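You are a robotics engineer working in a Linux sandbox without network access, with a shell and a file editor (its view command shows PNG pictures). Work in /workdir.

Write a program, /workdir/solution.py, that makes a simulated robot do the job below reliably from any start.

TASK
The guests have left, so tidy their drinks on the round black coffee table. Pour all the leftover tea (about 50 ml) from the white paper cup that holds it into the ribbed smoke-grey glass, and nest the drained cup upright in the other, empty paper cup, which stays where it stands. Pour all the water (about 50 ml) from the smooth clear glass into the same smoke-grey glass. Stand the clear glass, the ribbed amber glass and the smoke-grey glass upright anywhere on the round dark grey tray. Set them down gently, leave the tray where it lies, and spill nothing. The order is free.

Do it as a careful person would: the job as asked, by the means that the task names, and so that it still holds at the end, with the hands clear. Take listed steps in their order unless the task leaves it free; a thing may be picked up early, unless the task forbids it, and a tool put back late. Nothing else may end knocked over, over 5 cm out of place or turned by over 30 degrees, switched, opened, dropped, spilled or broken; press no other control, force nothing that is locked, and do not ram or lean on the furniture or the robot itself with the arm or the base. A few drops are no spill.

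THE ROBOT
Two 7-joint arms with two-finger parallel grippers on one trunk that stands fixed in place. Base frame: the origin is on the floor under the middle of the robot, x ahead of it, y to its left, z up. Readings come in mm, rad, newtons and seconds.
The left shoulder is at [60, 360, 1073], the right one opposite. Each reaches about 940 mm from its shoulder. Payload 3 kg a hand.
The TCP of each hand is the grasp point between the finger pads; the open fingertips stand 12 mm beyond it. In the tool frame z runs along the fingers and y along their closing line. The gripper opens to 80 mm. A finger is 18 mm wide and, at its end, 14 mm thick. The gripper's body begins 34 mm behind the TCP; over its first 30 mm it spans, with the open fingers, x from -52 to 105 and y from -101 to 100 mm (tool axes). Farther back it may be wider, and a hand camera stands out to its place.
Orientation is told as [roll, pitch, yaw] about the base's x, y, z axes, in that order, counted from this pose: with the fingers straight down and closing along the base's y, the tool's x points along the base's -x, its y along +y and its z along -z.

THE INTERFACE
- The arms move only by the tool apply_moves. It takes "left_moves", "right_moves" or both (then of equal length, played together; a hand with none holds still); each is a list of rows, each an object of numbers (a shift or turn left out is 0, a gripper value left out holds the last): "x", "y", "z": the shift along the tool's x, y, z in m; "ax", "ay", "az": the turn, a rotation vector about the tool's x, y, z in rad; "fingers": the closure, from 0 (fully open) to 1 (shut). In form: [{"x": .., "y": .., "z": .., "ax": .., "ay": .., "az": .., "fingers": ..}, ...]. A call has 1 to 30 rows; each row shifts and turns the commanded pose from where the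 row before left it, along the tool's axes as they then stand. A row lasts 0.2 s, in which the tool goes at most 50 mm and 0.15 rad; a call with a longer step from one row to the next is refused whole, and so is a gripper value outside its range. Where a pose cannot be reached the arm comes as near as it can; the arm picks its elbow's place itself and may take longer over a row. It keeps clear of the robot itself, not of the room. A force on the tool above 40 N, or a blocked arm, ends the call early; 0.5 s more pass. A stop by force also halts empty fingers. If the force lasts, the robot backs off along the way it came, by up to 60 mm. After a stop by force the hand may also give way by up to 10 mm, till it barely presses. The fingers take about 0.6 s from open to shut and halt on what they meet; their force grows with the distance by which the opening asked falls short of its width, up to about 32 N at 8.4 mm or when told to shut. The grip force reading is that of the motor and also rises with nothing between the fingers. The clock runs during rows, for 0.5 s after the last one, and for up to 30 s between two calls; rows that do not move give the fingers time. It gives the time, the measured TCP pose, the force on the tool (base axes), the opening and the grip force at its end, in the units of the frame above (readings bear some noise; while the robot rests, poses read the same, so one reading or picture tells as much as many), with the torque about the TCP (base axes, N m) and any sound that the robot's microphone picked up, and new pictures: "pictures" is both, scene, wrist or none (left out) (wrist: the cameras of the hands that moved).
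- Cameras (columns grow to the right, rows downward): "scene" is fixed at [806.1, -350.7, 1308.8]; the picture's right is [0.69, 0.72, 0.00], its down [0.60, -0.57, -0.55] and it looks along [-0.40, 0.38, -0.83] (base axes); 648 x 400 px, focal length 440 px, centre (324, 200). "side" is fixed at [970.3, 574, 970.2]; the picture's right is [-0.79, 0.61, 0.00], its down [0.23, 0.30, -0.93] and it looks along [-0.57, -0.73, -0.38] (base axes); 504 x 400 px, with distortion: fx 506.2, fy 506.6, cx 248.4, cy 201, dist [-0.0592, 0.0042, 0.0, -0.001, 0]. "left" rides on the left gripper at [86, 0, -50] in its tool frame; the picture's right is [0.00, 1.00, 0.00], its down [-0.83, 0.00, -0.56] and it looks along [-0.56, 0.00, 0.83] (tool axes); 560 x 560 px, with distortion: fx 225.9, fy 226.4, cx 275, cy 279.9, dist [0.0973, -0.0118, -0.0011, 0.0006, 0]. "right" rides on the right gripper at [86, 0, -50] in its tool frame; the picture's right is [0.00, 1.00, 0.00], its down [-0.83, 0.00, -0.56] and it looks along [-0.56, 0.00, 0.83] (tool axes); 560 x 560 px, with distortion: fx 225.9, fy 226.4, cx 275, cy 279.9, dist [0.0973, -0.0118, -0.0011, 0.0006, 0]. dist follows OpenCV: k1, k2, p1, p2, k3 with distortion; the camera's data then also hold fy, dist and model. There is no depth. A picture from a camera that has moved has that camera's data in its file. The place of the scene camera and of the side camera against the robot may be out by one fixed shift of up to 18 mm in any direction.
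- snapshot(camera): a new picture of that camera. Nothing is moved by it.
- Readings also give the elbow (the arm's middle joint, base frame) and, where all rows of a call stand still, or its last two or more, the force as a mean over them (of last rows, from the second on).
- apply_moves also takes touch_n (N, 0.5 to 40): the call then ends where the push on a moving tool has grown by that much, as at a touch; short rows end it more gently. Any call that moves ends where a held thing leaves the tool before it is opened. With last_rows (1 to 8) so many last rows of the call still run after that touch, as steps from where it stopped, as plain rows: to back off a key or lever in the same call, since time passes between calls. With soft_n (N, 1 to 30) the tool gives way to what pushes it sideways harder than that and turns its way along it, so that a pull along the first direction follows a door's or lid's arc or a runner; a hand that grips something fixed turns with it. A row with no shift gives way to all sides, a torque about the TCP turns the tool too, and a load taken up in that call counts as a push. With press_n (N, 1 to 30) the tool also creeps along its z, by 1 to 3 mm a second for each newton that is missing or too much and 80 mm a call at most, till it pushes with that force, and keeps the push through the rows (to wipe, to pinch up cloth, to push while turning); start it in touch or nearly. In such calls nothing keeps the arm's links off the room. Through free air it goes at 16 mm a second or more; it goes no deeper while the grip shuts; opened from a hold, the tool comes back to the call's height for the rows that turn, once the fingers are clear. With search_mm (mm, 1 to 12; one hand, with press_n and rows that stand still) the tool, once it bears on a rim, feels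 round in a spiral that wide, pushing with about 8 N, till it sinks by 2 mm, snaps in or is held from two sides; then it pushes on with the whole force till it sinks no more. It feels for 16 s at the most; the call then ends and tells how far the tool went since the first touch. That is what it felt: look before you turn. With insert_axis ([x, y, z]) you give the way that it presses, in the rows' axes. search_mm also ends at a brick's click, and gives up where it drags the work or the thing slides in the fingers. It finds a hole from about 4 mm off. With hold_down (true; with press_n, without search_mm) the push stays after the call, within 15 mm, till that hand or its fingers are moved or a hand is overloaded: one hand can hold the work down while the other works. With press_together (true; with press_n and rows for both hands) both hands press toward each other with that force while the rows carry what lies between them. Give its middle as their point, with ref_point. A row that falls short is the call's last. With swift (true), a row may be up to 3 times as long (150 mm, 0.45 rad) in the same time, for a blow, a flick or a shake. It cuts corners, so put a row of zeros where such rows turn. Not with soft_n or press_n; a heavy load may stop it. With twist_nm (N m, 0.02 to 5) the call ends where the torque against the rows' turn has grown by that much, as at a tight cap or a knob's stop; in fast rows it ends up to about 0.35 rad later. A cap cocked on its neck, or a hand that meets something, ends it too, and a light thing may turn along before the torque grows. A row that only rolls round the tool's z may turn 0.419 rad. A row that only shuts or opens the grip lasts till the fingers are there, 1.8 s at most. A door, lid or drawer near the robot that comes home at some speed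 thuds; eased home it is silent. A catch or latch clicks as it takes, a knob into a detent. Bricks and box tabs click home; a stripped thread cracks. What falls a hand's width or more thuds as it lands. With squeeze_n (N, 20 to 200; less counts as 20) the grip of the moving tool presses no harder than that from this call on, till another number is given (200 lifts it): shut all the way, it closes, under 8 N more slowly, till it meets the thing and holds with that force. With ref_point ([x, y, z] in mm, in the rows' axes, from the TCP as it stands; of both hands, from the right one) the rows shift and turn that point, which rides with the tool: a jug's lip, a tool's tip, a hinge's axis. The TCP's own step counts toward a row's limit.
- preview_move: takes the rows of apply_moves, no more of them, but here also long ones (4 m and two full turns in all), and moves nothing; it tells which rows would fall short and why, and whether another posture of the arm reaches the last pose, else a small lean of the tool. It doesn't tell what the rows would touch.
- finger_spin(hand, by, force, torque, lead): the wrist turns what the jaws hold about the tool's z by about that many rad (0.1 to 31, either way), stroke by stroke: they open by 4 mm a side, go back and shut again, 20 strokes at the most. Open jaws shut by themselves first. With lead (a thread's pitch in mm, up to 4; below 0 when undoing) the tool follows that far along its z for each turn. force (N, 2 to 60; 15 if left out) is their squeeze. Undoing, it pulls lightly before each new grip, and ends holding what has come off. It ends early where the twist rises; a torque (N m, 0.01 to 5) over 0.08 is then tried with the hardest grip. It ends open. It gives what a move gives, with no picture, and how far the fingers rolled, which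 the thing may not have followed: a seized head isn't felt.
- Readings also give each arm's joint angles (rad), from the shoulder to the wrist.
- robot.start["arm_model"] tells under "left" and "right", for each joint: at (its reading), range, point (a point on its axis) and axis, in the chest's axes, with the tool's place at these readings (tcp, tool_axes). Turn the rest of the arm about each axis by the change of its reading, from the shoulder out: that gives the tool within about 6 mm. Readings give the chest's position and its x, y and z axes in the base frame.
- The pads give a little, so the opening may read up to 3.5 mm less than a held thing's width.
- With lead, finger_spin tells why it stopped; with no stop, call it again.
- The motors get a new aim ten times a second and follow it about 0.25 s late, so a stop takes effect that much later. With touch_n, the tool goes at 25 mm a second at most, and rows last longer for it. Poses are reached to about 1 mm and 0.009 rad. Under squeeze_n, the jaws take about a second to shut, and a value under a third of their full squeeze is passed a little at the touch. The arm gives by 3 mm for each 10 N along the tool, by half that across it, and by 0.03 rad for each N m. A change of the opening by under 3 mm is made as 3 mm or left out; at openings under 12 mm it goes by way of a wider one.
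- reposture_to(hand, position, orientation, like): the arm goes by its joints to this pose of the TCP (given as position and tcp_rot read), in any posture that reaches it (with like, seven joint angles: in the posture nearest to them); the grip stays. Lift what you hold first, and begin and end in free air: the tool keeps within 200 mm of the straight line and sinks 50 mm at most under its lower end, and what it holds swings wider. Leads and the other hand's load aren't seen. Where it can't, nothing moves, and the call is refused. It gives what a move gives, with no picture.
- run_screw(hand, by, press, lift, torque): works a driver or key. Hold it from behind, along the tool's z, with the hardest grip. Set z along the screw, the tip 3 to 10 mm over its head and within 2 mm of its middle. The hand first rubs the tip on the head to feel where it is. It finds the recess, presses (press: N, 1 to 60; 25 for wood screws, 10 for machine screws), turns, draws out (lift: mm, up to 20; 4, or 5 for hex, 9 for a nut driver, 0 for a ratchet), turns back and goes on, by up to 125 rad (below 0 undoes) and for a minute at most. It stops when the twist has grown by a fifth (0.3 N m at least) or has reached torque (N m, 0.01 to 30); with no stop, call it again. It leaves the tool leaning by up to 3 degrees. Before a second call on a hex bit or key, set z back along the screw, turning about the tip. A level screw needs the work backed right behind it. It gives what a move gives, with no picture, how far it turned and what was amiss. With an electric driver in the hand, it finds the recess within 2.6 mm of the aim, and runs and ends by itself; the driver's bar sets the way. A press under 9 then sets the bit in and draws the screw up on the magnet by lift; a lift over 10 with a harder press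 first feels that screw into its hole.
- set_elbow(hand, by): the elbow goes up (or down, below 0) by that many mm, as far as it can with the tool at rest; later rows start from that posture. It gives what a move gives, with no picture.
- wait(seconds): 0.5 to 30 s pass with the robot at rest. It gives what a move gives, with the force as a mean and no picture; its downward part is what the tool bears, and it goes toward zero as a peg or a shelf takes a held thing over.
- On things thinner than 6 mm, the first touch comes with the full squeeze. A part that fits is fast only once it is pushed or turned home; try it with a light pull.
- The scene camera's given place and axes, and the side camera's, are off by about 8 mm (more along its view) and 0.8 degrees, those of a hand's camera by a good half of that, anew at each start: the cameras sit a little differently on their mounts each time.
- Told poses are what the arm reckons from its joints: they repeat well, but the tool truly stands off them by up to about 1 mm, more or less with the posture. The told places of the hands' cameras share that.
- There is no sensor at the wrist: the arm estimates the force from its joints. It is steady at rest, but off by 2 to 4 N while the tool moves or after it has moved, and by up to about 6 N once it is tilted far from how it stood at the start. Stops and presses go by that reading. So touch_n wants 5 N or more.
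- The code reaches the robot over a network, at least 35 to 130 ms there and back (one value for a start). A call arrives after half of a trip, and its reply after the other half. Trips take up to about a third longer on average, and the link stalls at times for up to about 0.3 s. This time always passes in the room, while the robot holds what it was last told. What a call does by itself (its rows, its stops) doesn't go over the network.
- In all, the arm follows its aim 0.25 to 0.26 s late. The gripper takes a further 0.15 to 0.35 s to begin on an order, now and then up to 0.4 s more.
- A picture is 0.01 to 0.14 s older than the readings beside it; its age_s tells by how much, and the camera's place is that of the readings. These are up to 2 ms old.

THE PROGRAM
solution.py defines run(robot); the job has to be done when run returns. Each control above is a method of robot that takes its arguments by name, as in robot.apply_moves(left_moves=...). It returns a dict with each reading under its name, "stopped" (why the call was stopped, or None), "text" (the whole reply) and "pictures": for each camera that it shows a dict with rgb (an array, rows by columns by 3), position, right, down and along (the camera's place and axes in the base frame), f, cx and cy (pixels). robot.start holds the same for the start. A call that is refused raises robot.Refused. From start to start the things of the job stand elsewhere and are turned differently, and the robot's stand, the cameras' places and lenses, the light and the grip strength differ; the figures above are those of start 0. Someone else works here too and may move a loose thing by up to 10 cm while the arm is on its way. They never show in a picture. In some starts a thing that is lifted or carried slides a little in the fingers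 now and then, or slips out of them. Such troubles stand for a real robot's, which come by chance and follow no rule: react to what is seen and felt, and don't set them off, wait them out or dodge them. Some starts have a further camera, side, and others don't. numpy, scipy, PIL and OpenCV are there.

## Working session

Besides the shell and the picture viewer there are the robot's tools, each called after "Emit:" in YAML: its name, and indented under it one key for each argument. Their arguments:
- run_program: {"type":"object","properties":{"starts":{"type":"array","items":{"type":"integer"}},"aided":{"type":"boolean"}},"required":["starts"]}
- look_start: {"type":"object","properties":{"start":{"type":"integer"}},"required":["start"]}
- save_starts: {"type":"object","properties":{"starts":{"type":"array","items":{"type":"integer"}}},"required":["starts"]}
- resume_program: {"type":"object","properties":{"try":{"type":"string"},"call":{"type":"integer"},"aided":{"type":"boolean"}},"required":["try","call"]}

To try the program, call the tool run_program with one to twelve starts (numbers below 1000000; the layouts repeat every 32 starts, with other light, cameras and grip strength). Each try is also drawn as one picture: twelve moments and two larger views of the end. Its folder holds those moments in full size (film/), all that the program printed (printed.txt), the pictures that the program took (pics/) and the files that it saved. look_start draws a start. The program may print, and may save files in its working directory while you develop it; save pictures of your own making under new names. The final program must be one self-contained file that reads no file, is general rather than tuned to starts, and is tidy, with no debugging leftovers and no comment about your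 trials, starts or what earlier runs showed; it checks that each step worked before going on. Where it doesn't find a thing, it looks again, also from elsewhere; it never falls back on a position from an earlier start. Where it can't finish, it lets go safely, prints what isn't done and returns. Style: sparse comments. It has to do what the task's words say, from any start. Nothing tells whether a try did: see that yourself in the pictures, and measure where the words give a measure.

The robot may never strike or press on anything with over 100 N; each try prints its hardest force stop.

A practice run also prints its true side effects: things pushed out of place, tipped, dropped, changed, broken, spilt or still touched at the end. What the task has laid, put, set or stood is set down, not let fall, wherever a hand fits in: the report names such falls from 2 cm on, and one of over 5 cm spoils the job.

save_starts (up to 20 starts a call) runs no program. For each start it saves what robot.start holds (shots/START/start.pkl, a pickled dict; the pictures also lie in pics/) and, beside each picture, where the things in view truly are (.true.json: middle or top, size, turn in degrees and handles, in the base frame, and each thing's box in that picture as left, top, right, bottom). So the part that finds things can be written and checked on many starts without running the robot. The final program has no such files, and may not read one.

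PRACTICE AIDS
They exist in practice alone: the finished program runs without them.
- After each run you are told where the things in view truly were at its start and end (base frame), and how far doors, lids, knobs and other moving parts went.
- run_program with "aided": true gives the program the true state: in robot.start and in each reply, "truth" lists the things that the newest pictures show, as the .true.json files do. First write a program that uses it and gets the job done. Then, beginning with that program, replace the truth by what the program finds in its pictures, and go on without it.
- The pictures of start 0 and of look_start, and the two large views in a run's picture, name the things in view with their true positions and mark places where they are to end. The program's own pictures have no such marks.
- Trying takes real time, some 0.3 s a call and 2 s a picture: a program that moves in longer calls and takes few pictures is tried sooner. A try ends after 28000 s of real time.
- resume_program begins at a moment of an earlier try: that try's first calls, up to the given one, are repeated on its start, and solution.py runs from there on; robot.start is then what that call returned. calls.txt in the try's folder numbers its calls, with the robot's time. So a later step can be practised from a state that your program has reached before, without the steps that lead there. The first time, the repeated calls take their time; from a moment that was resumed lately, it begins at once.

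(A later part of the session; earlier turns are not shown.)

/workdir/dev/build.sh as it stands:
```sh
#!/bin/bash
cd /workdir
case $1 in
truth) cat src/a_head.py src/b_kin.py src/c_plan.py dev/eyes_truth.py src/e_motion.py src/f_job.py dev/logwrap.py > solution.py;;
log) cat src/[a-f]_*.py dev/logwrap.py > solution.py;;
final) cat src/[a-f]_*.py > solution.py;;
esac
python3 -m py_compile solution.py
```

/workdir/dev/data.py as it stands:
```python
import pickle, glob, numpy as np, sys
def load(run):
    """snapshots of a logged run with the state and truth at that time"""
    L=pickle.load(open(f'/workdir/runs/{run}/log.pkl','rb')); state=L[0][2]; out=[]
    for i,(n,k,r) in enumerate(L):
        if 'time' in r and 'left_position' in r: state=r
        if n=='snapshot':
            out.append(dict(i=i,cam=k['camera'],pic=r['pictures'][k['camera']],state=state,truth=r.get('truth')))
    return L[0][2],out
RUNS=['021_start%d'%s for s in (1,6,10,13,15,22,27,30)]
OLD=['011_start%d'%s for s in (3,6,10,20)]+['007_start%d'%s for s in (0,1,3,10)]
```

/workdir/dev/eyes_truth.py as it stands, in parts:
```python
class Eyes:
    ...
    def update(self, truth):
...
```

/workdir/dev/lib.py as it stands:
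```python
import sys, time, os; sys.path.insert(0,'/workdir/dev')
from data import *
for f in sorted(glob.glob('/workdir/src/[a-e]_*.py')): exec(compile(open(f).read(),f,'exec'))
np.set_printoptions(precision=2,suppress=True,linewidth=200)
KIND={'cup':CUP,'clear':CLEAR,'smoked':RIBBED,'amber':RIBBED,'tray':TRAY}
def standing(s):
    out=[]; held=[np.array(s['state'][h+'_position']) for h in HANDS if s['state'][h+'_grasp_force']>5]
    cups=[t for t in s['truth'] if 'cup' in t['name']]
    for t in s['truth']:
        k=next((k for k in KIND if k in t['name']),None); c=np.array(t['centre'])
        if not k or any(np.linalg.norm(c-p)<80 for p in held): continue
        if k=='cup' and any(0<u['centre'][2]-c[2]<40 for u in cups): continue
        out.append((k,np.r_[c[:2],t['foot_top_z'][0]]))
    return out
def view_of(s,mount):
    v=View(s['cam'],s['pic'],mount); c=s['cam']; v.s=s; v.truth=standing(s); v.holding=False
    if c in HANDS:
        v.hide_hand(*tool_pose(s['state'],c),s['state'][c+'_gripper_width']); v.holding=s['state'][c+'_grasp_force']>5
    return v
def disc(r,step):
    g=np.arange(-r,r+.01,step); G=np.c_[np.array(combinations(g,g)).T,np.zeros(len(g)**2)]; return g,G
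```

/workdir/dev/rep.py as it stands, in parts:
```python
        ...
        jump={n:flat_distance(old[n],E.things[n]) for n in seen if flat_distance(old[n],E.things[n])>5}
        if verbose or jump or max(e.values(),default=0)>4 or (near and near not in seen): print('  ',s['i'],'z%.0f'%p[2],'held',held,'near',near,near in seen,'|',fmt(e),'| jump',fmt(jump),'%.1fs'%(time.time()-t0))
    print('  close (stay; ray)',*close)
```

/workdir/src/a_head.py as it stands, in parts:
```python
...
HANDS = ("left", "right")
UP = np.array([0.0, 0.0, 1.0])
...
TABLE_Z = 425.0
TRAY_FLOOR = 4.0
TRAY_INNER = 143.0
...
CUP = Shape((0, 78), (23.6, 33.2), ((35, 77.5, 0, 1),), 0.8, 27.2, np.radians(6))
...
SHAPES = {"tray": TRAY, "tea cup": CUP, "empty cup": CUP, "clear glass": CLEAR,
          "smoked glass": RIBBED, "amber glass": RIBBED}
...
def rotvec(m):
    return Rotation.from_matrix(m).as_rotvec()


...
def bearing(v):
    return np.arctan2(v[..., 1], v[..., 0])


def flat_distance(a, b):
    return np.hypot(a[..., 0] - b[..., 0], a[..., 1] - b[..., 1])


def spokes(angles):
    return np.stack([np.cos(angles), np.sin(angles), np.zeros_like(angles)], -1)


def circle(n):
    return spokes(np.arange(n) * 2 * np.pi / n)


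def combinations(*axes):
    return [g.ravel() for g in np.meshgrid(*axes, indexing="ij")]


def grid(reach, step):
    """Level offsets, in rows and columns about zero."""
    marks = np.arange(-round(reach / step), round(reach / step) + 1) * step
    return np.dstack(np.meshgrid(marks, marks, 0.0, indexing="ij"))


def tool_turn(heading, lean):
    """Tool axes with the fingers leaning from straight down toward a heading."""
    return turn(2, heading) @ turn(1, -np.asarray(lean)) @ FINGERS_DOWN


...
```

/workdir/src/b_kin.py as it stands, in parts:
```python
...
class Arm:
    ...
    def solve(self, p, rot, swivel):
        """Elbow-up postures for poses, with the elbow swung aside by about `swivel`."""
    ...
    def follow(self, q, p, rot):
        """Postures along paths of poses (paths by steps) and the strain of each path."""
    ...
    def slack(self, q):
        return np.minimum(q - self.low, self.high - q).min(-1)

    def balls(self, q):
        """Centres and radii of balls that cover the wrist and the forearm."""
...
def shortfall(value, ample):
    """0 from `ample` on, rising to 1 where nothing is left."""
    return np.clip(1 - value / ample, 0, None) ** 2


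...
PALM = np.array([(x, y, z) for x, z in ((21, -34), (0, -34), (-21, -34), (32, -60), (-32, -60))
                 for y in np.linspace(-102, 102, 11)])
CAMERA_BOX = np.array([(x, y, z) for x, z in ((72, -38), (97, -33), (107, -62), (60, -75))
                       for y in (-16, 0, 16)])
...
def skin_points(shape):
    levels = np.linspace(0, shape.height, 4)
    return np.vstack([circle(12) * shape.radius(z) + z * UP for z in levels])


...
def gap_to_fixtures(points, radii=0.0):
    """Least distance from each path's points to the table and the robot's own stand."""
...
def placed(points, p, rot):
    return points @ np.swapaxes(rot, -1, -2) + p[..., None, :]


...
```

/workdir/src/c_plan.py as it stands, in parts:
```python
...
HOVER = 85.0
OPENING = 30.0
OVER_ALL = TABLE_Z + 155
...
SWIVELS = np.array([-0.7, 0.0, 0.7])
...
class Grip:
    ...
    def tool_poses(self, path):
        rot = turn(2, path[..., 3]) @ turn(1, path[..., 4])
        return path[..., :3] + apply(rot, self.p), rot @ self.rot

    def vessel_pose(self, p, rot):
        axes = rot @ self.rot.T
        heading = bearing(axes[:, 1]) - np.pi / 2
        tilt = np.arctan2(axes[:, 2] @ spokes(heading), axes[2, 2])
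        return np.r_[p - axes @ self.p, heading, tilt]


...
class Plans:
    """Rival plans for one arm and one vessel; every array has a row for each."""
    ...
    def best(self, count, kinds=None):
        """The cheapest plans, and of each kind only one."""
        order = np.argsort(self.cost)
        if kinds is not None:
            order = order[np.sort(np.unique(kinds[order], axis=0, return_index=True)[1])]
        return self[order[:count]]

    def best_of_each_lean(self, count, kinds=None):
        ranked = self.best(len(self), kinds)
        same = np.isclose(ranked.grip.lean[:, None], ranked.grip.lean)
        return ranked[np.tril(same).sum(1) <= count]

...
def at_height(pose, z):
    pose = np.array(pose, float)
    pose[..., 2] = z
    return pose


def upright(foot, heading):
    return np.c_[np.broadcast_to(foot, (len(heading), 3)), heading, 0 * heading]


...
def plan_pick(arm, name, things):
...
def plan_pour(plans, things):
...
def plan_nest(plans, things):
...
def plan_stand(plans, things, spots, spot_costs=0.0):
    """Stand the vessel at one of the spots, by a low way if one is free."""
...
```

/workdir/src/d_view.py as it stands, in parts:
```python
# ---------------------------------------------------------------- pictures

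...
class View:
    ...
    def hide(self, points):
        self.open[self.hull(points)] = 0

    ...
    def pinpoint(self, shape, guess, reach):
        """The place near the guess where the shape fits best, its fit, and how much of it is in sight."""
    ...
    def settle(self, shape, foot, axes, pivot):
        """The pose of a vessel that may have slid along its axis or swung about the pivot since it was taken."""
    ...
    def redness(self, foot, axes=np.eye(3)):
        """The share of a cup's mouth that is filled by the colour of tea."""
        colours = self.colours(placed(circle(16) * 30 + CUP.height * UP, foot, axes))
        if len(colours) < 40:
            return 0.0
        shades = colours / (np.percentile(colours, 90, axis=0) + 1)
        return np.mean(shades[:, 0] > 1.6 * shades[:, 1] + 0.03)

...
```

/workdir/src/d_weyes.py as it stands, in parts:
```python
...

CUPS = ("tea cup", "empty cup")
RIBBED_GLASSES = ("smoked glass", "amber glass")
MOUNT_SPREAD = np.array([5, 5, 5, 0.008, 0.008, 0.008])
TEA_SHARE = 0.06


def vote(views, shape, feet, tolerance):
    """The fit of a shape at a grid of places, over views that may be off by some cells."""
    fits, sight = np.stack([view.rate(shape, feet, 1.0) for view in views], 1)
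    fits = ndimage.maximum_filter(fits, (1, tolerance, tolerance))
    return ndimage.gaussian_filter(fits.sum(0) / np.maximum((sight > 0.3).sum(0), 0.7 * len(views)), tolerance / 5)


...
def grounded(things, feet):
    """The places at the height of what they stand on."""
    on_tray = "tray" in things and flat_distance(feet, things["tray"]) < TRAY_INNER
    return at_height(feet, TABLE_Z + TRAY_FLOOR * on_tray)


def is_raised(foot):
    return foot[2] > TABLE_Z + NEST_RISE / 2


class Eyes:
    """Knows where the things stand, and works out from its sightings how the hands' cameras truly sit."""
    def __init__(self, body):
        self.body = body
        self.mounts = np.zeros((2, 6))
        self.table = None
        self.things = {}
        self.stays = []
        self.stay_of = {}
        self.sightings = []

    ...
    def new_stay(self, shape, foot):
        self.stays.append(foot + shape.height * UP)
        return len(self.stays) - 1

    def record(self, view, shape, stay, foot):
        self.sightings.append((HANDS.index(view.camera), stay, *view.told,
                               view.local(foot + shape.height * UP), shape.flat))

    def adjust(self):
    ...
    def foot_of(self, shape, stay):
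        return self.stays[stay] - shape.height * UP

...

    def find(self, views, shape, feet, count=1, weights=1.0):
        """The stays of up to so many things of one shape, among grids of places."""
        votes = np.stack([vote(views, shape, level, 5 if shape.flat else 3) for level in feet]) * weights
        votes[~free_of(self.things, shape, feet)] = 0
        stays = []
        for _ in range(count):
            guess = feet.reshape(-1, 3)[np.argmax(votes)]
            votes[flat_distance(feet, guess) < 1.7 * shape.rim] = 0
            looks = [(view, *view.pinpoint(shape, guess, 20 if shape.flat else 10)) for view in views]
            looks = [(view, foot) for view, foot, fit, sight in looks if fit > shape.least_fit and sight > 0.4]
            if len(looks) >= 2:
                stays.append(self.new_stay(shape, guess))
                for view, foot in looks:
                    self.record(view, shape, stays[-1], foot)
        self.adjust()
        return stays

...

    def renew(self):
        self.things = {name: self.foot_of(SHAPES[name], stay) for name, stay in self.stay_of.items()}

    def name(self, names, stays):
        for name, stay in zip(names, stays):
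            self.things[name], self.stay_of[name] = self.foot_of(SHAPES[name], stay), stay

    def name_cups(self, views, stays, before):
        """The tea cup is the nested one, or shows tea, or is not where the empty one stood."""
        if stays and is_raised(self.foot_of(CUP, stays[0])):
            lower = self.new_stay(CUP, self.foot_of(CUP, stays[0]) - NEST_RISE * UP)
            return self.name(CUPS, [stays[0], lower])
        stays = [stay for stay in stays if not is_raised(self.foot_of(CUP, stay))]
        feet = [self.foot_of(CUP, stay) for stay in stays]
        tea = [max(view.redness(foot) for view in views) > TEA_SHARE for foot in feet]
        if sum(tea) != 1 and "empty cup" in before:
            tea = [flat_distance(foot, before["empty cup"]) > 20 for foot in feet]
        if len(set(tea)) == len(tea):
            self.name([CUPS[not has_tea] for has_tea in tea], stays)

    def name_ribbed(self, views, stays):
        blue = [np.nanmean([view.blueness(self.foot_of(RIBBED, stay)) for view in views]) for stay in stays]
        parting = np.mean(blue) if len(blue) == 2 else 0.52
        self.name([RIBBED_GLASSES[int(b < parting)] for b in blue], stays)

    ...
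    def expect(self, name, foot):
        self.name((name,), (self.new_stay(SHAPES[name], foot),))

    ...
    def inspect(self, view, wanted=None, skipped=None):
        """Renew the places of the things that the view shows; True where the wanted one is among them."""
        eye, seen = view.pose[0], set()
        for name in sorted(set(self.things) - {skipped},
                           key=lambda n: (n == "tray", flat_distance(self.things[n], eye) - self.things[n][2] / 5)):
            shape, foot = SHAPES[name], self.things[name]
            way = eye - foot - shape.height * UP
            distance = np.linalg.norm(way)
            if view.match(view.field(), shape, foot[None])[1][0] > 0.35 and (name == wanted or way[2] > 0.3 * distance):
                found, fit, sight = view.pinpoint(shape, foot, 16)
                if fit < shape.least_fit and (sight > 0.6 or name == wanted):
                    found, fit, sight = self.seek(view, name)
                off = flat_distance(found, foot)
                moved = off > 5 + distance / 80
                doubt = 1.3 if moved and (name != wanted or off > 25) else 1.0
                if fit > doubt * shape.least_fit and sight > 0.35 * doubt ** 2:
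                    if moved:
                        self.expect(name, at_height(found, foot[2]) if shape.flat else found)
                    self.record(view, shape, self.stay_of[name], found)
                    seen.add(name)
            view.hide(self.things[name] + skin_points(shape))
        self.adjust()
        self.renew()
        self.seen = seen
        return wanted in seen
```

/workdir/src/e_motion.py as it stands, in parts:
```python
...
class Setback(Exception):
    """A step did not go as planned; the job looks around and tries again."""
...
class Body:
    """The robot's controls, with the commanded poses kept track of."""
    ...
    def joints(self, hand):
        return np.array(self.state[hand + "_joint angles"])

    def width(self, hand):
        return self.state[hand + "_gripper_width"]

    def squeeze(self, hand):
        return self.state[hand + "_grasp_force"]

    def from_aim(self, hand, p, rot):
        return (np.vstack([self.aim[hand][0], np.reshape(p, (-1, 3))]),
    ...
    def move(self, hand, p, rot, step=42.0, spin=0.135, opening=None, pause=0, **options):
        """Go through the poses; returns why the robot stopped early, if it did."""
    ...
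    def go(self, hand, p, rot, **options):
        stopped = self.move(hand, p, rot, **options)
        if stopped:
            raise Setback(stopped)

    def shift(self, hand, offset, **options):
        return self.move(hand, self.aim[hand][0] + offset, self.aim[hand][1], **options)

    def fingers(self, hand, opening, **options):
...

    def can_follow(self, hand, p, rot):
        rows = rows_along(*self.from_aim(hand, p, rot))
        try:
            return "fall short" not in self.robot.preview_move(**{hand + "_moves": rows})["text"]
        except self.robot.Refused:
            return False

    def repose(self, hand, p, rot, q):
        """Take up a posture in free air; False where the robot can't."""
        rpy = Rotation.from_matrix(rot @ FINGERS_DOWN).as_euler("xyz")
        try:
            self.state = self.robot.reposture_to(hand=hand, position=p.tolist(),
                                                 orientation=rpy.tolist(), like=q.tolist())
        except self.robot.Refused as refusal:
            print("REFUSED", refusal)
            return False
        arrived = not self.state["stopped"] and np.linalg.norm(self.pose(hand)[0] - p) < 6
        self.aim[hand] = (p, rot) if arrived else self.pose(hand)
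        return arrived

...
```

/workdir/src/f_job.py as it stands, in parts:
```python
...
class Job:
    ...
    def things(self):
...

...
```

```bash
cd /workdir/dev && cat > p10.py <<'E'
from lib import *
M=pickle.load(open('/workdir/dev/mounts.pkl','rb')); R={}
for run in RUNS+OLD[:4]:
    st,S=load(run)
    for j in [j for j,s in enumerate(S) if s['cam']=='scene' and j>=4]:
        SS=S[j-4:j]
        if len({s['cam'] for s in SS})>1 or any(s['state'][s['cam']+'_position'][2]<660 or s['state'][s['cam']+'_grasp_force']>5 for s in SS): continue
        V=[view_of(s,M[run,s['cam']]) for s in SS]; T=dict(V[0].truth)
        for k,f in V[0].truth:
            if k=='tray': continue
            feet=grounded({'tray':T['tray']},f+grid(36,4))
            row=[vote(V,sh,feet+h*UP,3).max() for sh,h in ((CUP,0),(CUP,NEST_RISE),(CLEAR,0),(RIBBED,0))]
            R.setdefault((k,f[2]>427),[]).append(row)
for k,r in sorted(R.items()):
    r=np.array(r); own={'cup':int(k[1]),'clear':2}.get(k[0],3); print(k,len(r),'min',r.min(0),'max',r.max(0),'worst ratio',(r/r[:,own:own+1]).max(0))
E
OMP_NUM_THREADS=1 python3 p10.py
```

```text
('amber', np.False_) 20 min [0.32 0.33 0.37 0.49] max [0.56 0.53 0.65 0.83] worst ratio [0.68 0.92 1.3  1.  ]
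('amber', np.True_) 8 min [0.26 0.28 0.37 0.45] max [0.61 0.55 0.57 0.77] worst ratio [0.86 0.77 0.92 1.  ]
('clear', np.False_) 17 min [0.4  0.52 0.83 0.2 ] max [0.52 0.7  1.06 0.32] worst ratio [0.57 0.7  1.   0.31]
('clear', np.True_) 11 min [0.3  0.45 0.64 0.17] max [0.58 0.77 1.08 0.36] worst ratio [0.67 0.83 1.   0.39]
('cup', np.False_) 32 min [1.09 0.4  0.22 0.16] max [1.39 0.56 0.39 0.28] worst ratio [1.   0.45 0.31 0.22]
('cup', np.True_) 12 min [0.71 0.64 0.46 0.16] max [0.87 1.11 0.73 0.29] worst ratio [1.11 1.   0.72 0.29]
('smoked', np.False_) 12 min [0.37 0.35 0.4  0.61] max [0.46 0.46 0.55 0.71] worst ratio [0.66 0.7  0.84 1.  ]
('smoked', np.True_) 16 min [0.4  0.4  0.38 0.48] max [0.64 0.59 0.62 0.84] worst ratio [0.91 0.94 0.94 1.  ]
```

```bash
cd /workdir && python3 - <<'E'
s=open('src/d_weyes.py').read()
a=s.index("    def find(self"); b=s.index("    def renew(self")
s=s[:a]+'''    def verify(self, views, shape, guess):
        """A new stay for a shape that at least two of the views show near the guess, else None."""
        looks = [(view, *view.pinpoint(shape, guess, 20 if shape.flat else 10)) for view in views]
        looks = [(view, foot) for view, foot, fit, sight in looks if fit > shape.least_fit and sight > 0.4]
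        if len(looks) < 2:
            return None
        stay = self.new_stay(shape, guess)
        for view, foot in looks:
            self.record(view, shape, stay, foot)
        self.adjust()
        return stay

    def find_flat(self, views, shape, reach):
        feet = self.table + grid(reach, 4)
        return self.verify(views, shape, feet.reshape(-1, 3)[np.argmax(vote(views, shape, feet, 5))])

    def find_vessels(self, views):
        """The stays of the vessels by shape; the shapes compete for each place."""
        feet = grounded(self.things, self.table + grid(TABLE.rim, 4))
        votes = np.stack([weight * vote(views, shape, feet + rise * UP, 3) for shape, rise, weight in RIVALS])
        votes[:, flat_distance(feet, self.table) > TABLE.rim] = 0
        stays = {CUP: [], CLEAR: [], RIBBED: []}
        for _ in range(8):
            kind, row, column = np.unravel_index(np.argmax(votes), votes.shape)
            (shape, rise, _), foot = RIVALS[kind], feet[row, column]
            stay = self.verify(views, shape, foot + rise * UP) if votes.max() > 0.5 else None
            if stay is None:
                votes[kind, flat_distance(feet, foot) < 20] = 0
                continue
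            stays[shape].append(stay)
            if rise:
                stays[shape].append(self.new_stay(shape, self.foot_of(shape, stay) - rise * UP))
            votes[:, flat_distance(feet, foot) < shape.rim + 26] = 0
            for k, (other, other_rise, _) in enumerate(RIVALS):
                if len(stays[other]) + bool(other_rise) >= list(SHAPES.values()).count(other):
                    votes[k] = 0
        return stays

    def find_all(self, views):
        """Find and name the things in several views of the table; True where none is missing."""
        before, self.things, self.stay_of = self.things, {}, {}
        table = self.find_flat(views, TABLE, 80)
        if table is not None:
            self.table = self.foot_of(TABLE, table)
        self.name(["tray"], [self.find_flat(views, TRAY, 180)])
        stays = self.find_vessels(views)
        self.name(["clear glass"], stays[CLEAR])
        self.name_ribbed(views, stays[RIBBED])
        self.name_cups(views, stays[CUP], before)
        return len(self.things) == len(SHAPES)

'''+s[b:]
s=s.replace('''        for name, stay in zip(names, stays):
            self.things[name], self.stay_of[name] = self.foot_of(SHAPES[name], stay), stay
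''','''        self.stay_of.update((name, stay) for name, stay in zip(names, stays) if stay is not None)
        self.renew()
''')
a=s.index("        if stays and is_raised("); b=s.index("        tea = [max(")
s=s[:a]+'''        feet = [self.foot_of(CUP, stay) for stay in stays]
        if feet and is_raised(feet[0]):
            return self.name(CUPS, stays)
'''+s[b:]
s=s.replace('''TEA_SHARE = 0.06
''','''TEA_SHARE = 0.06
# Shape, height over the ground, and the weight that makes up for how faintly it shows.
RIVALS = ((CUP, 0, 1.0), (CUP, NEST_RISE, 1.55), (CLEAR, 0, 1.67), (RIBBED, 0, 3.0))
''')
open('src/d_weyes.py','w').write(s)
s=open('dev/rep.py').read()
s=s.replace("(near and near not in seen)","(near and near not in seen and not held)")
open('dev/rep.py','w').write(s)
E
cd dev; export OMP_NUM_THREADS=1; (python3 rep.py 021_start1 021_start6 021_start10 021_start13 011_start3 011_start6 > o1.txt 2>&1 &  python3 rep.py 021_start15 021_start22 021_start27 021_start30 011_start10 011_start20 > o2.txt 2>&1; wait); cat o1.txt o2.txt | cut -c1-150
```

```text
021_start1 10 SURVEY 4 True tra 0.2 cle 0.5 amb 1.0 smo 1.0 emp 0.7 tea 0.5 mount [-1.09  0.09  0.02 -0.02  0.13 -0.05] 3.7s tea
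   91 z616 held None near clear glass True | tra 0.2 cle 1.0 smo 0.3 | jump cle 5.9 0.2s
021_start1 102 SURVEY 4 True tra 2.5 cle 1.2 amb 1.6 smo 2.0 tea 3.3 emp 3.2 mount [ 1.06  0.06  2.76 -0.17 -0.14 -0.3 ] 3.9s 
   107 z614 held None near amber glass True | tra 2.5 amb 1.4 tea 3.3 emp 4.4 | jump  0.3s
   113 z683 held amber glass near None False | smo 2.2 tea 3.3 emp 4.2 | jump  0.2s
021_start1 133 SURVEY 4 True tra 0.1 cle 0.7 smo 0.6 amb 1.4 tea 0.6 emp 0.6 mount [-0.56  0.64 -0.4   0.08  0.07 -0.04] 4.2s 
  close (stay; ray) smo 1.0 tea 0.3 smo* 0.4 smo* 0.4 emp* 0.3 emp* 0.3 emp* 0.3 cle 0.2 smo* 0.4 smo* 0.3 smo* 0.2 smo* 0.3 amb 1.4
021_start6 10 SURVEY 4 True tra 1.1 cle 1.5 smo 0.3 amb 1.6 emp 0.6 tea 0.5 mount [-0.03  1.    0.14  0.21  0.04  0.28] 4.3s tea
021_start6 71 SURVEY 4 True tra 2.1 cle 0.7 amb 2.5 smo 1.5 tea 1.5 emp 1.4 mount [-0.34  0.26 -0.39 -0.07  0.18 -0.2 ] 3.8s 
021_start6 133 SURVEY 4 True tra 1.2 cle 0.9 smo 1.7 amb 2.1 tea 1.2 emp 1.2 mount [0.85 1.03 0.05 0.13 0.02 0.13] 4.1s 
  close (stay; ray) smo 0.6 tea 1.0 smo* 2.5 smo* 2.5 emp* 1.1 emp* 1.1 emp* 1.1 cle 1.4 smo* 1.6 smo* 1.6 smo* 1.4 smo* -1.0 amb 1.8
021_start10 10 SURVEY 4 True tra 0.5 cle 1.4 smo 1.6 amb 0.4 emp 1.8 tea 1.8 mount [ 0.43 -0.13  0.77 -0.02 -0.11  0.19] 4.4s tea
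021_start10 39 SURVEY 4 True tra 1.4 cle 1.4 amb 1.8 smo 1.8 emp 0.5 tea 1.8 mount [-0.55  0.74  0.82  0.04 -0.06 -0.16] 4.1s tea
021_start10 133 SURVEY 4 True tra 0.9 cle 0.9 smo 1.2 amb 1.9 tea 2.7 emp 2.1 mount [-0.4   0.7   0.53  0.07 -0.06  0.08] 4.3s 
  close (stay; ray) smo 1.1 tea 1.5 smo* 1.6 smo* 1.6 emp* 0.6 emp* 0.6 emp* 0.7 cle 0.6 smo* 1.4 smo* 1.3 smo* -1.0 smo* -1.0 amb 1.1
021_start13 10 SURVEY 4 True tra 2.1 cle 0.3 smo 0.3 amb 1.7 emp 2.9 tea 1.7 mount [-0.55  1.07  0.83 -0.01  0.13 -0.51] 4.1s tea
021_start13 120 SURVEY 4 True tra 1.3 cle 1.8 smo 1.0 amb 1.3 tea 2.0 emp 1.4 mount [ 0.38  0.81  0.78 -0.01 -0.03 -0.11] 3.8s 
  close (stay; ray) smo 1.3 tea 1.2 smo* 0.6 smo* 0.6 emp* 1.7 emp* 1.8 emp* 1.8 cle 1.3 smo* 0.7 smo* 0.7 smo* 0.8 smo* 0.8 amb 1.1
011_start3 10 SURVEY 4 True tra 1.3 cle 1.3 smo 0.5 amb 1.2 emp 0.8 tea 0.5 mount [ 0.93 -0.3  -1.46 -0.   -0.18  0.17] 3.7s tea
011_start3 74 SURVEY 2 False amb 0.7 mount [ 0.31 -0.16 -0.94  0.03 -0.12  0.13] 2.5s 
Traceback (most recent call last):
  File "/workdir/dev/rep.py", line 48, in <module>
    near=min((n for n in E.things if n not in('tray',held)),key=lambda n:flat_distance(E.things[n],p)-E.things[n][2]/5)
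ValueError: min() iterable argument is empty
021_start15 10 SURVEY 4 True tra 0.6 cle 1.1 amb 0.2 smo 0.2 emp 0.7 tea 0.2 mount [ 1.03  0.6  -0.94  0.03 -0.13  0.09] 3.7s tea
021_start15 122 SURVEY 4 True tra 0.5 cle 1.5 smo 1.2 amb 1.0 tea 1.6 emp 1.6 mount [ 0.53  0.25 -0.25 -0.03 -0.09 -0.05] 3.9s 
  close (stay; ray) smo 0.2 tea 0.8 smo* 0.7 smo* 0.8 emp* 1.0 emp* 0.9 emp* 0.9 cle 1.2 smo* 1.0 smo* 1.0 smo* -1.0 smo* 0.9 amb 0.5
021_start22 10 SURVEY 4 True tra 1.1 cle 1.3 smo 2.5 amb 1.3 emp 1.8 tea 2.6 mount [-0.08  0.84  1.04  0.01  0.11  0.32] 4.3s tea
021_start22 102 SURVEY 4 True tra 1.3 cle 1.0 amb 1.7 smo 1.7 tea 1.6 emp 1.7 mount [ 0.08 -2.01  0.38 -0.24 -0.16 -0.18] 4.1s 
021_start22 131 SURVEY 4 True tra 0.9 cle 1.1 smo 1.0 amb 0.6 tea 1.2 emp 1.2 mount [-1.25  1.02  0.55  0.06  0.25  0.08] 4.2s 
  close (stay; ray) smo 1.9 tea 1.3 smo* 1.5 smo* 1.5 emp* -1.0 emp* 0.9 emp* 0.9 cle 1.5 smo* 1.4 smo* 1.3 smo* 1.2 smo* 1.1 amb 1.5
021_start27 10 SURVEY 4 True tra 1.0 cle 0.6 smo 0.3 amb 0.9 emp 1.8 tea 1.0 mount [-1.35 -0.07 -0.06 -0.05  0.14 -0.12] 4.3s tea
021_start27 102 SURVEY 4 True tra 0.1 cle 0.5 amb 1.6 smo 0.1 tea 0.5 emp 0.6 mount [ 0.79  1.3  -0.65  0.2  -0.12 -0.21] 4.2s 
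021_start27 133 SURVEY 4 True tra 1.0 cle 0.9 amb 0.6 smo 0.7 tea 1.2 emp 1.2 mount [ 0.04 -0.05 -0.41 -0.06 -0.08  0.01] 4.5s 
  close (stay; ray) smo 0.5 tea 0.6 smo* 0.7 smo* 0.7 emp* 1.0 emp* 1.0 emp* 1.1 cle 0.7 smo* 0.4 smo* 0.4 smo* 0.4 smo* -1.0 amb 1.1
021_start30 10 SURVEY 4 True tra 2.4 cle 1.3 smo 1.4 amb 1.8 emp 2.4 tea 2.0 mount [ 1.15 -0.81  0.61 -0.24 -0.27 -0.15] 4.3s tea
021_start30 39 SURVEY 4 True tra 0.7 cle 0.5 smo 1.1 amb 0.7 tea 1.0 emp 0.7 mount [ 0.96  1.95 -0.18  0.22 -0.16  0.13] 4.4s tea
   101 z614 held None near clear glass True | tra 0.2 cle 1.0 smo 0.9 amb 0.5 | jump cle 9.9 0.3s
021_start30 133 SURVEY 4 True tra 1.7 cle 1.0 smo 0.8 amb 1.1 tea 2.5 emp 2.5 mount [ 0.85 -0.18  0.28 -0.14 -0.26  0.04] 4.1s 
  close (stay; ray) smo 1.8 tea 0.7 smo* 1.2 smo* 1.5 emp* 0.3 emp* 0.3 emp* 0.3 cle 0.2 smo* 1.4 smo* 1.4 smo* 1.4 smo* 1.1 amb 0.2
011_start10 10 SURVEY 4 True tra 0.9 cle 1.2 smo 1.8 amb 0.2 emp 2.0 tea 2.1 mount [ 0.54 -0.2   0.93 -0.06 -0.17  0.21] 3.8s tea
011_start10 39 SURVEY 4 True tra 1.1 cle 1.4 amb 1.8 smo 1.9 tea 1.0 emp 0.2 mount [-0.82  0.75  0.62  0.06 -0.02 -0.2 ] 4.0s tea
011_start10 85 SURVEY 2 False  mount [ 0.44  0.31  1.06 -0.02 -0.13  0.18] 2.4s 
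Traceback (most recent call last):
  File "/workdir/dev/rep.py", line 42, in <module>
    p0,R0=tool_pose(prev['state'],cam); held=min((n for n in E.things if n!='tray'),key=lambda n:flat_distance(E.things[n],p0))
                                             ~~~^^^^^^^^^^^^^^^^^^^^^^^^^^^^^^^^^^^^^^^^^^^^^^^^^^^^^^^^^^^^^^^^^^^^^^^^^^^^^^^
ValueError: min() iterable argument is empty
```

```bash
cd /workdir && cat > src/f_job.py <<'E'
# ---------------------------------------------------------------- the job

# The smoked glass goes first, so that it never has to be carried full.
ORDER = ("smoked glass", "tea cup", "clear glass", "amber glass")
POURED = ("tea cup", "clear glass")
TRIES = 4
CLEAR_OF_TABLE = TABLE_Z + 265
CAMERA_IN_TOOL = np.array([86.0, 0.0, -50.0])
# Heading off the arm's line, lean, and the camera's distance back from and height over the table.
SURVEY_VIEWS = ((0.0, -0.35, 30, 450), (0.95, -0.1, 190, 370), (0.0, 0.15, 300, 350), (-0.95, -0.1, 190, 370))
FURTHER_VIEWS = ((-1.5, -0.1, 170, 380), (-0.5, -0.35, -40, 400), (0.5, -0.35, -40, 400), (1.5, -0.1, 170, 380))
TRAY_SPOTS = np.vstack([circle(16) * 92, circle(8) * 50, [0, 0, 0]]) + TRAY_FLOOR * UP


def other_hand(hand):
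    return HANDS[1 - HANDS.index(hand)]


def room_at(spots, name, things):
    """The gap that a vessel would have to the other vessels at each of the spots."""
    gaps = [flat_distance(spots, foot) - SHAPES[other].rim - SHAPES[name].rim
            for other, foot in things.items() if other not in (name, "tray")]
    return np.min(gaps + [np.full(len(spots), 99.0)], axis=0)


@dataclass
class Held:
    hand: str
    name: str
    origin: np.ndarray
    taken: Grip
    grip: Grip


class Job:
    def __init__(self, robot):
        self.robot = robot
        self.body = Body(robot)
        self.eyes = Eyes(self.body)
        self.parked = set()
        self.surveyed = set()
        self.drained = set()
        self.planned = {}
        self.held = None

    @property
    def things(self):
        return self.eyes.things

    # -- moving the empty hands

    def rise(self, hand, height=CLEAR_OF_TABLE):
        lack = height - self.body.aim[hand][0][2]
        if lack > 10:
            self.body.shift(hand, lack * UP, step=25)

    def take_posture(self, hand, p, rot, costs):
        """Go to the cheapest of these poses that the arm can take."""
        arm = self.body.arms[hand]
        index, swivel = combinations(np.arange(len(p)), SWIVELS)
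        q, reached = arm.solve(p[index], rot[index], swivel)
        gap = np.minimum(gap_to_fixtures(placed(np.vstack([PALM, CAMERA_BOX]), p[index], rot[index])),
                         gap_to_fixtures(arm.balls(q)[0][:, :7], 60.0))
        cost = costs[index] + np.abs(swivel) + 2 * shortfall(arm.slack(q), 0.3)
        cost[~reached | (gap < 15) | (q[:, 3] < 0.7) | (arm.slack(q) < 0.05)] = np.inf
        self.rise(hand)
        self.parked.discard(hand)
        return any(np.isfinite(cost[i]) and self.body.repose(hand, p[index[i]], rot[index[i]], q[i])
                   for i in np.argsort(cost)[:5])

    def park(self, hand):
        """Out of the other arm's way and of the scene camera's sight."""
        if hand in self.parked:
            return
        arm, table = self.body.arms[hand], self.eyes.table
        heading, reach = combinations(arm.side * np.radians([10, 30, 50, 70]), [370, 470])
        p = at_height(arm.shoulder + reach[:, None] * spokes(heading), 980)
        sight = np.linspace(self.robot.start["pictures"]["scene"]["position"], table, 20)
        gap = np.linalg.norm((p + 120 * UP)[:, None] - sight, axis=2).min(1)
        costs = 6 * shortfall(gap, 380) + 6 * shortfall(flat_distance(p, table), 650)
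        if self.take_posture(hand, p, tool_turn(heading, 0), costs):
            self.parked.add(hand)

    # -- looking

    def find_table(self):
        pictures = self.robot.start["pictures"]
        views = [self.eyes.view(camera, picture) for camera, picture in pictures.items()]
        if not self.eyes.find_table(views):
            for hand in HANDS:
                self.park(hand)
            self.eyes.find_table(views + [self.eyes.view(camera) for camera in pictures])

    def look_around(self, hand, stations):
        self.park(other_hand(hand))
        table, views = self.eyes.table, []
        toward = bearing(table - self.body.arms[hand].shoulder)
        pull, extra, lift = combinations(np.arange(-100, 301, 50.0), [0, 0.25], [0, 70])
        for swing, lean, back, height in stations:
            rot = tool_turn(toward + swing + 0 * pull, lean + extra)
            p = (table - back * spokes(toward + swing) - pull[:, None] * spokes(toward)
                 + (height + lift)[:, None] * UP - rot @ CAMERA_IN_TOOL)
            if self.take_posture(hand, p, rot, np.abs(pull) / 60 + 3 * extra + lift / 50):
                views.append(self.eyes.view(hand))
        self.surveyed.add(hand)
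        return views

    def survey(self, hand=None):
        """Find everything anew, from more and more sides while something is missing."""
        hand = hand or min(HANDS, key=lambda h: flat_distance(self.body.arms[h].shoulder, self.eyes.table))
        views = []
        for hand, stations in ((hand, SURVEY_VIEWS), (hand, FURTHER_VIEWS), (other_hand(hand), SURVEY_VIEWS)):
            views += self.look_around(hand, stations)
            if len(views) >= 3 and self.eyes.find_all(views):
                break
            if "tray" not in self.things:
                self.eyes.find_table(views + [self.eyes.view("scene")])
        if self.eyes.tea_in_cup:
            self.drained.discard("tea cup")

    def look(self, hand, wanted=None):
        """Renew the places of the things in view, and how a held one sits in the fingers."""
        view, held = self.eyes.view(hand), self.held
        if held:
            shape, (p, rot) = SHAPES[held.name], self.body.pose(hand)
            if held.name in POURED:
                foot, axes, fit = view.settle(shape, *held.taken.vessel_frame(p, rot), p)
                if fit > 1.25 * shape.least_fit:
                    held.grip = Grip((p - foot) @ axes, axes.T @ rot)
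            view.hide(placed(skin_points(shape) * [1.1, 1.1, 1], *held.grip.vessel_frame(p, rot)))
        if not self.eyes.inspect(view, wanted, held and held.name) and wanted:
            raise Setback(f"the {wanted} is not where it was")

    def check_plan(self):
        for name, foot in self.planned.items():
            if name not in self.things or flat_distance(foot, self.things[name]) > 10:
                raise Setback(f"the {name} has moved")

    def aimed_at(self, hand, name, path):
        """The path, shifted by as much as the thing is now seen off its planned place."""
        self.look(hand, name)
        self.check_plan()
        return path + np.r_[self.things[name][:2] - self.planned[name][:2], 0, 0, 0]

    # -- choosing how to do a step

    def tray_spots(self, name, things):
        """Free spots on the tray and their costs; the smoked glass wants one that is handy for pouring."""
        spots = things["tray"] + TRAY_SPOTS
        room = room_at(spots, name, things)
        costs = 0.4 * (np.linalg.norm(TRAY_SPOTS, axis=1) < 80) + shortfall(room, 60)
        for source in self.to_pour() if name == "smoked glass" else ():
            visits = [source] + ["empty cup"] * (source == "tea cup")
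            costs += np.min([np.maximum(flat_distance(spots, arm.shoulder) - 560, 0) / 50
                             + sum(max(flat_distance(things[n], arm.shoulder) - 690, 0) / 15 for n in visits)
                             for arm in self.body.arms.values()], axis=0)
        return spots[room > 18], costs[room > 18]

    def to_pour(self):
        return [name for name in POURED if name not in self.drained and self.can_handle(name)]

    def onward(self, plans, things, spots=None):
        """Extend plans for a vessel in the grip to the end of its handling."""
        name = plans.name
        if name in self.to_pour():
            plans = plan_pour(plans, things)
            plans = plans.best_of_each_lean(3, np.c_[plans.pose[:, 3], plans.grip.lean].round(1))
        if name == "tea cup":
            return plan_nest(plans, things)
        spots, costs = self.tray_spots(name, things) if spots is None else (spots, 0.0)
        return plan_stand(plans.best(2 if len(spots) > 1 else 18), things, spots, costs)

    def options(self, name, things, spots=None):
        """Whole plans for a vessel, the best first."""
        found = []
        for hand, arm in self.body.arms.items():
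            plans = self.onward(plan_pick(arm, name, things).best_of_each_lean(8), things, spots)
            plans.cost += 0 if hand in self.surveyed else 0.8
            plans = plans.best(3, plans.parts["posture"].round(1))
            found += [plans[[i]] for i in range(len(plans))]
        return sorted(found, key=lambda plan: plan.cost[0])

    def options_for_receiver(self):
        """Plans that stand the smoked glass where the drinks can be poured into it."""
        name, things = "smoked glass", self.things
        spots, costs = self.tray_spots(name, things)
        rated = []
        while np.isfinite(costs).any() and sum(total < 40 for total, _ in rated) < 2:
            i = np.argmin(costs)
            spot, total = spots[i], costs[i]
            costs[flat_distance(spots, spot) < 50] = np.inf
            plans = self.options(name, things, spot[None])
            if plans:
                for source in self.to_pour():
                    later = self.options(source, {**things, name: spot})
                    total += later[0].cost[0] if later else 40
                rated.append((total + plans[0].cost[0], plans))
        return min(rated, key=lambda r: r[0])[1] if rated else []

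    def start_in_hand(self):
        """Lift the held vessel over everything, look, and begin a plan from there."""
        held, body = self.held, self.body
        self.rise(held.hand, OVER_ALL + held.grip.p[2] + 40)
        self.look(held.hand)
        self.planned = dict(self.things)
        pose = held.grip.vessel_pose(*body.aim[held.hand])
        return Plans(body.arms[held.hand], held.name, held.grip[None], upright(pose[:3], pose[3:4]),
                     body.joints(held.hand)[None], np.zeros(1))

    # -- handling

    def approach(self, options):
        """Go above the vessel for the first plan that the robot can follow."""
        for plan in options:
            hand, grip = plan.arm.hand, plan.grip[0]
            if hand not in self.surveyed:
                self.survey(hand)
                self.check_plan()
            self.park(other_hand(hand))
            self.rise(hand)
            self.parked.discard(hand)
            p, rot = grip.tool_poses(plan.parts["reach"][0, 0])
            route = np.vstack([path[0, ::-4][::-1] for part, path in plan.parts.items() if part != "posture"])
            if (self.body.repose(hand, at_height(p, max(p[2], CLEAR_OF_TABLE)), rot, plan.parts["posture"][0])
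                    and self.body.can_follow(hand, *grip.tool_poses(route))):
                return plan
        raise Setback("there is no free way to do it")

    def take(self, plan):
        body, hand, name, grip = self.body, plan.arm.hand, plan.name, plan.grip[0]
        place = plan.parts["reach"][0, -1]
        for height in (HOVER, SHAPES[name].height - grip.p[2] + 27):
            pose = self.aimed_at(hand, name, place)
            body.go(hand, *grip.tool_poses(at_height(pose, pose[2] + height)), step=30, opening=OPENING)
        pose = self.aimed_at(hand, name, place)
        body.go(hand, *grip.tool_poses(pose), step=6, touch_n=9)
        body.fingers(hand, 0, squeeze_n=20 if SHAPES[name] is CUP else 200)
        self.held = Held(hand, name, pose[:3], grip, grip)
        self.check_hold()

    def check_hold(self):
        held = self.held
        if not 1.8 < self.body.width(held.hand) < 10:
            self.let_go()
            raise Setback(f"the {held.name} is not between the fingers")

    def let_go(self):
        hand, self.held = self.held.hand, None
        self.body.fingers(hand, 24)
        self.body.shift(hand, HOVER * UP, step=25)

    def carry(self, path, **options):
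        stopped = self.body.move(self.held.hand, *self.held.grip.tool_poses(path), **options)
        self.check_hold()
        if stopped:
            raise Setback(stopped)

    def travel(self, path):
        """Follow a carry path, with a look at the way once the vessel is lifted."""
        here = self.held.grip.vessel_pose(*self.body.aim[self.held.hand])
        if path[3, 2] > here[2] + 5:
            self.carry(at_height(here, path[3, 2]), step=22)
            self.look(self.held.hand)
            self.check_plan()
        self.carry(path[4:15], step=30)
        if path[14, 2] > path[-1, 2] + 5:
            self.look(self.held.hand)
            self.check_plan()
            self.carry(path[15:], step=22)

    def pour(self, plan):
        held = self.held
        self.travel(plan.parts["bring"][0])
        path = self.aimed_at(held.hand, "smoked glass", plan.parts["pour"][0])
        dry = 6 if held.name == "tea cup" else 7
        self.carry(path[0], step=25)
        try:
            self.carry(path[1:dry], step=30, spin=0.1)
            self.carry(path[dry:], step=15, spin=0.05, pause=2)
            # The vessel may have swung in the fingers: see its true tilt and make up what is lacking.
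            self.look(held.hand)
            self.carry(path[-1], step=15, spin=0.05, pause=4)
            self.drained.add(held.name)
        finally:
            if self.held:
                tilt = held.grip.vessel_pose(*self.body.aim[held.hand])[4]
                self.carry(path[:max(1, np.searchsorted(path[:, 4], tilt - 0.03))][::-1], step=30)

    def set_down(self, pose, leeway):
        """Lower the vessel until something bears it; a touch that comes early has to come twice."""
        body, hand = self.body, self.held.hand
        p, rot = self.held.grip.tool_poses(pose)
        height = np.inf
        for end, step in ((14, 5), (-14, 2), (-14, 2), (-14, 2)):
            touched = body.move(hand, p + end * UP, rot, step=step, touch_n=5.5)
            self.check_hold()
            before, height = height, body.pose(hand)[0][2] - p[2]
            if touched and (height < 4 or before - height < 3):
                if height > leeway:
                    raise Setback(f"something is in the way of the {self.held.name}")
                return
        raise Setback(f"nothing bears the {self.held.name}")

    def put(self, plan, leeway=16):
        hand, name, lower = self.held.hand, self.held.name, plan.parts["lower"][0]
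        self.travel(plan.parts["carry"][0])
        if "over" in plan.parts:
            lower = self.aimed_at(hand, "empty cup", lower)
            self.carry(lower[0], step=25)
            self.carry(at_height(lower[-1], TABLE_Z + CUP.height + 16), step=20)
        self.look(hand)
        self.check_plan()
        self.set_down(lower[-1], leeway)
        self.let_go()
        self.eyes.expect(name, lower[-1, :3])
        self.look(hand, name)

    def handle(self, name):
        """One try at all that is left to do with a vessel."""
        self.planned = dict(self.things)
        options = [] if name == "smoked glass" else self.options(name, self.things)
        if not options and name in ("smoked glass", *self.to_pour()):
            options = self.options_for_receiver()
        plan = self.approach(options)
        self.take(plan)
        for tries_left in (2, 1, 0):
            try:
                if "pour" in plan.parts:
                    self.pour(plan)
                return self.put(plan)
            except Setback as setback:
                if not (tries_left and self.held):
                    raise
                print(f"{plan.name}: {setback}; planning anew")
                plan = self.onward(self.start_in_hand(), self.things).best(1)
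                if not len(plan):
                    raise

    def put_back(self):
        """Stand the held vessel where it was taken, or else on the tray."""
        name, origin = self.held.name, self.held.origin
        start = self.start_in_hand()
        spots, costs = self.tray_spots(name, self.things)
        plans = plan_stand(start, self.things, np.vstack([origin, spots]), np.r_[0, costs + 5])
        if not len(plans):
            raise Setback(f"there is no place for the {name}")
        self.put(plans.best(1), leeway=30)

    # -- the whole

    def is_placed(self, name):
        if name not in self.things:
            return False
        if name == "tea cup":
            return is_raised(self.things[name])
        return "tray" in self.things and flat_distance(self.things[name], self.things["tray"]) < TRAY_INNER - 22

    def can_handle(self, name):
        needs = {name, "tray"} | ({"empty cup"} if name == "tea cup" else set())
        if name in POURED and name not in self.drained:
            needs.add("smoked glass")
        return needs <= set(self.things) and not (name == "tea cup" and self.is_placed(name))

    def undone(self, name):
        """What is left to do with a vessel, in words."""
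        left = [f"pour out the {name}"] * (name in POURED and name not in self.drained)
        if not self.is_placed(name):
            left.append("nest the tea cup" if name == "tea cup" else f"stand the {name} on the tray")
        return left

    def recover(self):
        for _ in range(3):
            if self.held:
                try:
                    self.put_back()
                except Setback as setback:
                    print(f"putting back: {setback}")
        if not self.held:
            self.survey()

    def do(self):
        self.find_table()
        self.survey()
        tries = dict.fromkeys(ORDER, 0)
        checked = True
        while not self.held:
            due = [name for name in ORDER if self.undone(name) and self.can_handle(name) and tries[name] < TRIES]
            if not due and checked:
                for hand in HANDS:
                    self.park(hand)
                return
            if not due:
                self.survey()
                checked = True
                continue
            # What has failed twice waits until the others have made room.
            name = min(due, key=lambda n: tries[n] // 2)
            tries[name] += 1
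            try:
                self.handle(name)
                checked = False
            except (Setback, self.robot.Refused) as setback:
                print(f"{name}: {setback}")
                self.recover()
                checked = True


def run(robot):
    job = Job(robot)
    job.do()
    left = [step for name in ORDER for step in job.undone(name)]
    print("Not done: " + "; ".join(left) if left else "All done.")
    if job.held:
        print(f"The {job.held.name} is still in the {job.held.hand} hand: there was no safe place for it.")
E
python3 - <<'E'
s=open('/workdir/src/c_plan.py').read()
s=s.replace('''    def vessel_pose(self, p, rot):
        axes = rot @ self.rot.T
        heading = bearing(axes[:, 1]) - np.pi / 2
        tilt = np.arctan2(axes[:, 2] @ spokes(heading), axes[2, 2])
        return np.r_[p - axes @ self.p, heading, tilt]
''','''    def vessel_frame(self, p, rot):
        axes = rot @ self.rot.T
        return p - axes @ self.p, axes

    def vessel_pose(self, p, rot):
        foot, axes = self.vessel_frame(p, rot)
        heading = bearing(axes[:, 1]) - np.pi / 2
        return np.r_[foot, heading, np.arctan2(axes[:, 2] @ spokes(heading), axes[2, 2])]
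''')
open('/workdir/src/c_plan.py','w').write(s)
s=open('/workdir/src/e_motion.py').read()
s=s.replace('''        except self.robot.Refused as refusal:
            print("REFUSED", refusal)
''','''        except self.robot.Refused:
''')
s=s.replace('''    def squeeze(self, hand):
        return self.state[hand + "_grasp_force"]

''','')
open('/workdir/src/e_motion.py','w').write(s)
s=open('/workdir/src/d_weyes.py').read()
s=s.replace("        self.seen = seen\n","")
s=s.replace("        self.things = {}\n        self.stays","        self.things = {}\n        self.tea_in_cup = False\n        self.stays")
a=s.index("        if feet and is_raised(feet[0]):"); b=s.index("        if sum(tea) != 1")
s=s[:a]+'''        nested = bool(feet) and is_raised(feet[0])
        tea = [max(view.redness(foot) for view in views) > TEA_SHARE for foot in feet[:2 - nested]]
        self.tea_in_cup = any(tea)
        if nested:
            return self.name(CUPS, stays)
'''+s[b:]
open('/workdir/src/d_weyes.py','w').write(s)
E
cat > dev/logwrap.py <<'E'

import time, pickle
class Logged:
    def __init__(s,r):
        s._r=r; s.start=r.start; s.Refused=r.Refused; s.log=[('start',{},r.start)]; s.n=0
    def __getattr__(s,name):
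        def call(**k):
            s.n+=1
            try: r=getattr(s._r,name)(**k)
            except s.Refused as e:
                print('  [%d] REFUSED'%s.n,name,str(e)[:150]); raise
            s.log.append((name,k,r))
            if r.get('stopped') and 'as much as was asked' not in r['stopped']: print('  [%d] stopped:'%s.n,r['stopped'][:110])
            if name=='preview_move' and 'fall short' in r['text']: print('  [%d]'%s.n,r['text'][:200])
            if r.get('heard'): print('  [%d] heard'%s.n,r['heard'])
            return r
        return call
_take,_down,_all,_let=Job.take,Job.set_down,Eyes.find_all,Job.let_go
def take(s,plan):
    s.note='%s %s c%.0f l%.0f'%(plan.name[:3],plan.arm.hand[0],plan.cost[0],np.degrees(plan.grip.lean[0])); _take(s,plan); s.note+=' w%.1f'%s.body.width(plan.arm.hand)
def set_down(s,pose,lee):
    h=s.held
    try: _down(s,pose,lee)
    finally: print(s.note,'down %.1f'%(s.body.pose(h.hand)[0][2]-h.grip.tool_poses(pose)[0][2]),'slid %.0f swung %.0f'%(h.grip.p[2]-h.taken.p[2],np.degrees(np.linalg.norm(rotvec(h.grip.rot@h.taken.rot.T)))))
def find_all(s,views):
    ok=_all(s,views)
    if not ok: print('  survey of',len(views),'lacks',set(SHAPES)-set(s.things))
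    return ok
Job.take,Job.set_down,Eyes.find_all=take,set_down,find_all
_run=run
def run(robot):
    L=Logged(robot); t=time.time()
    try: _run(L)
    finally:
        pickle.dump(L.log,open('log.pkl','wb')); print('real',round(time.time()-t),'cpu',round(time.process_time()))
E
mv src/d_view.py src/d_1view.py; mv src/d_weyes.py src/d_2eyes.py; dev/build.sh log; python3 -m pyflakes solution.py 2>&1 | head; df -h /workdir | tail -1; du -sh runs
```

```text
python3.13: No module named pyflakes
/dev/vda        252G  3.0G   79G   4% /
1.5G	runs
```

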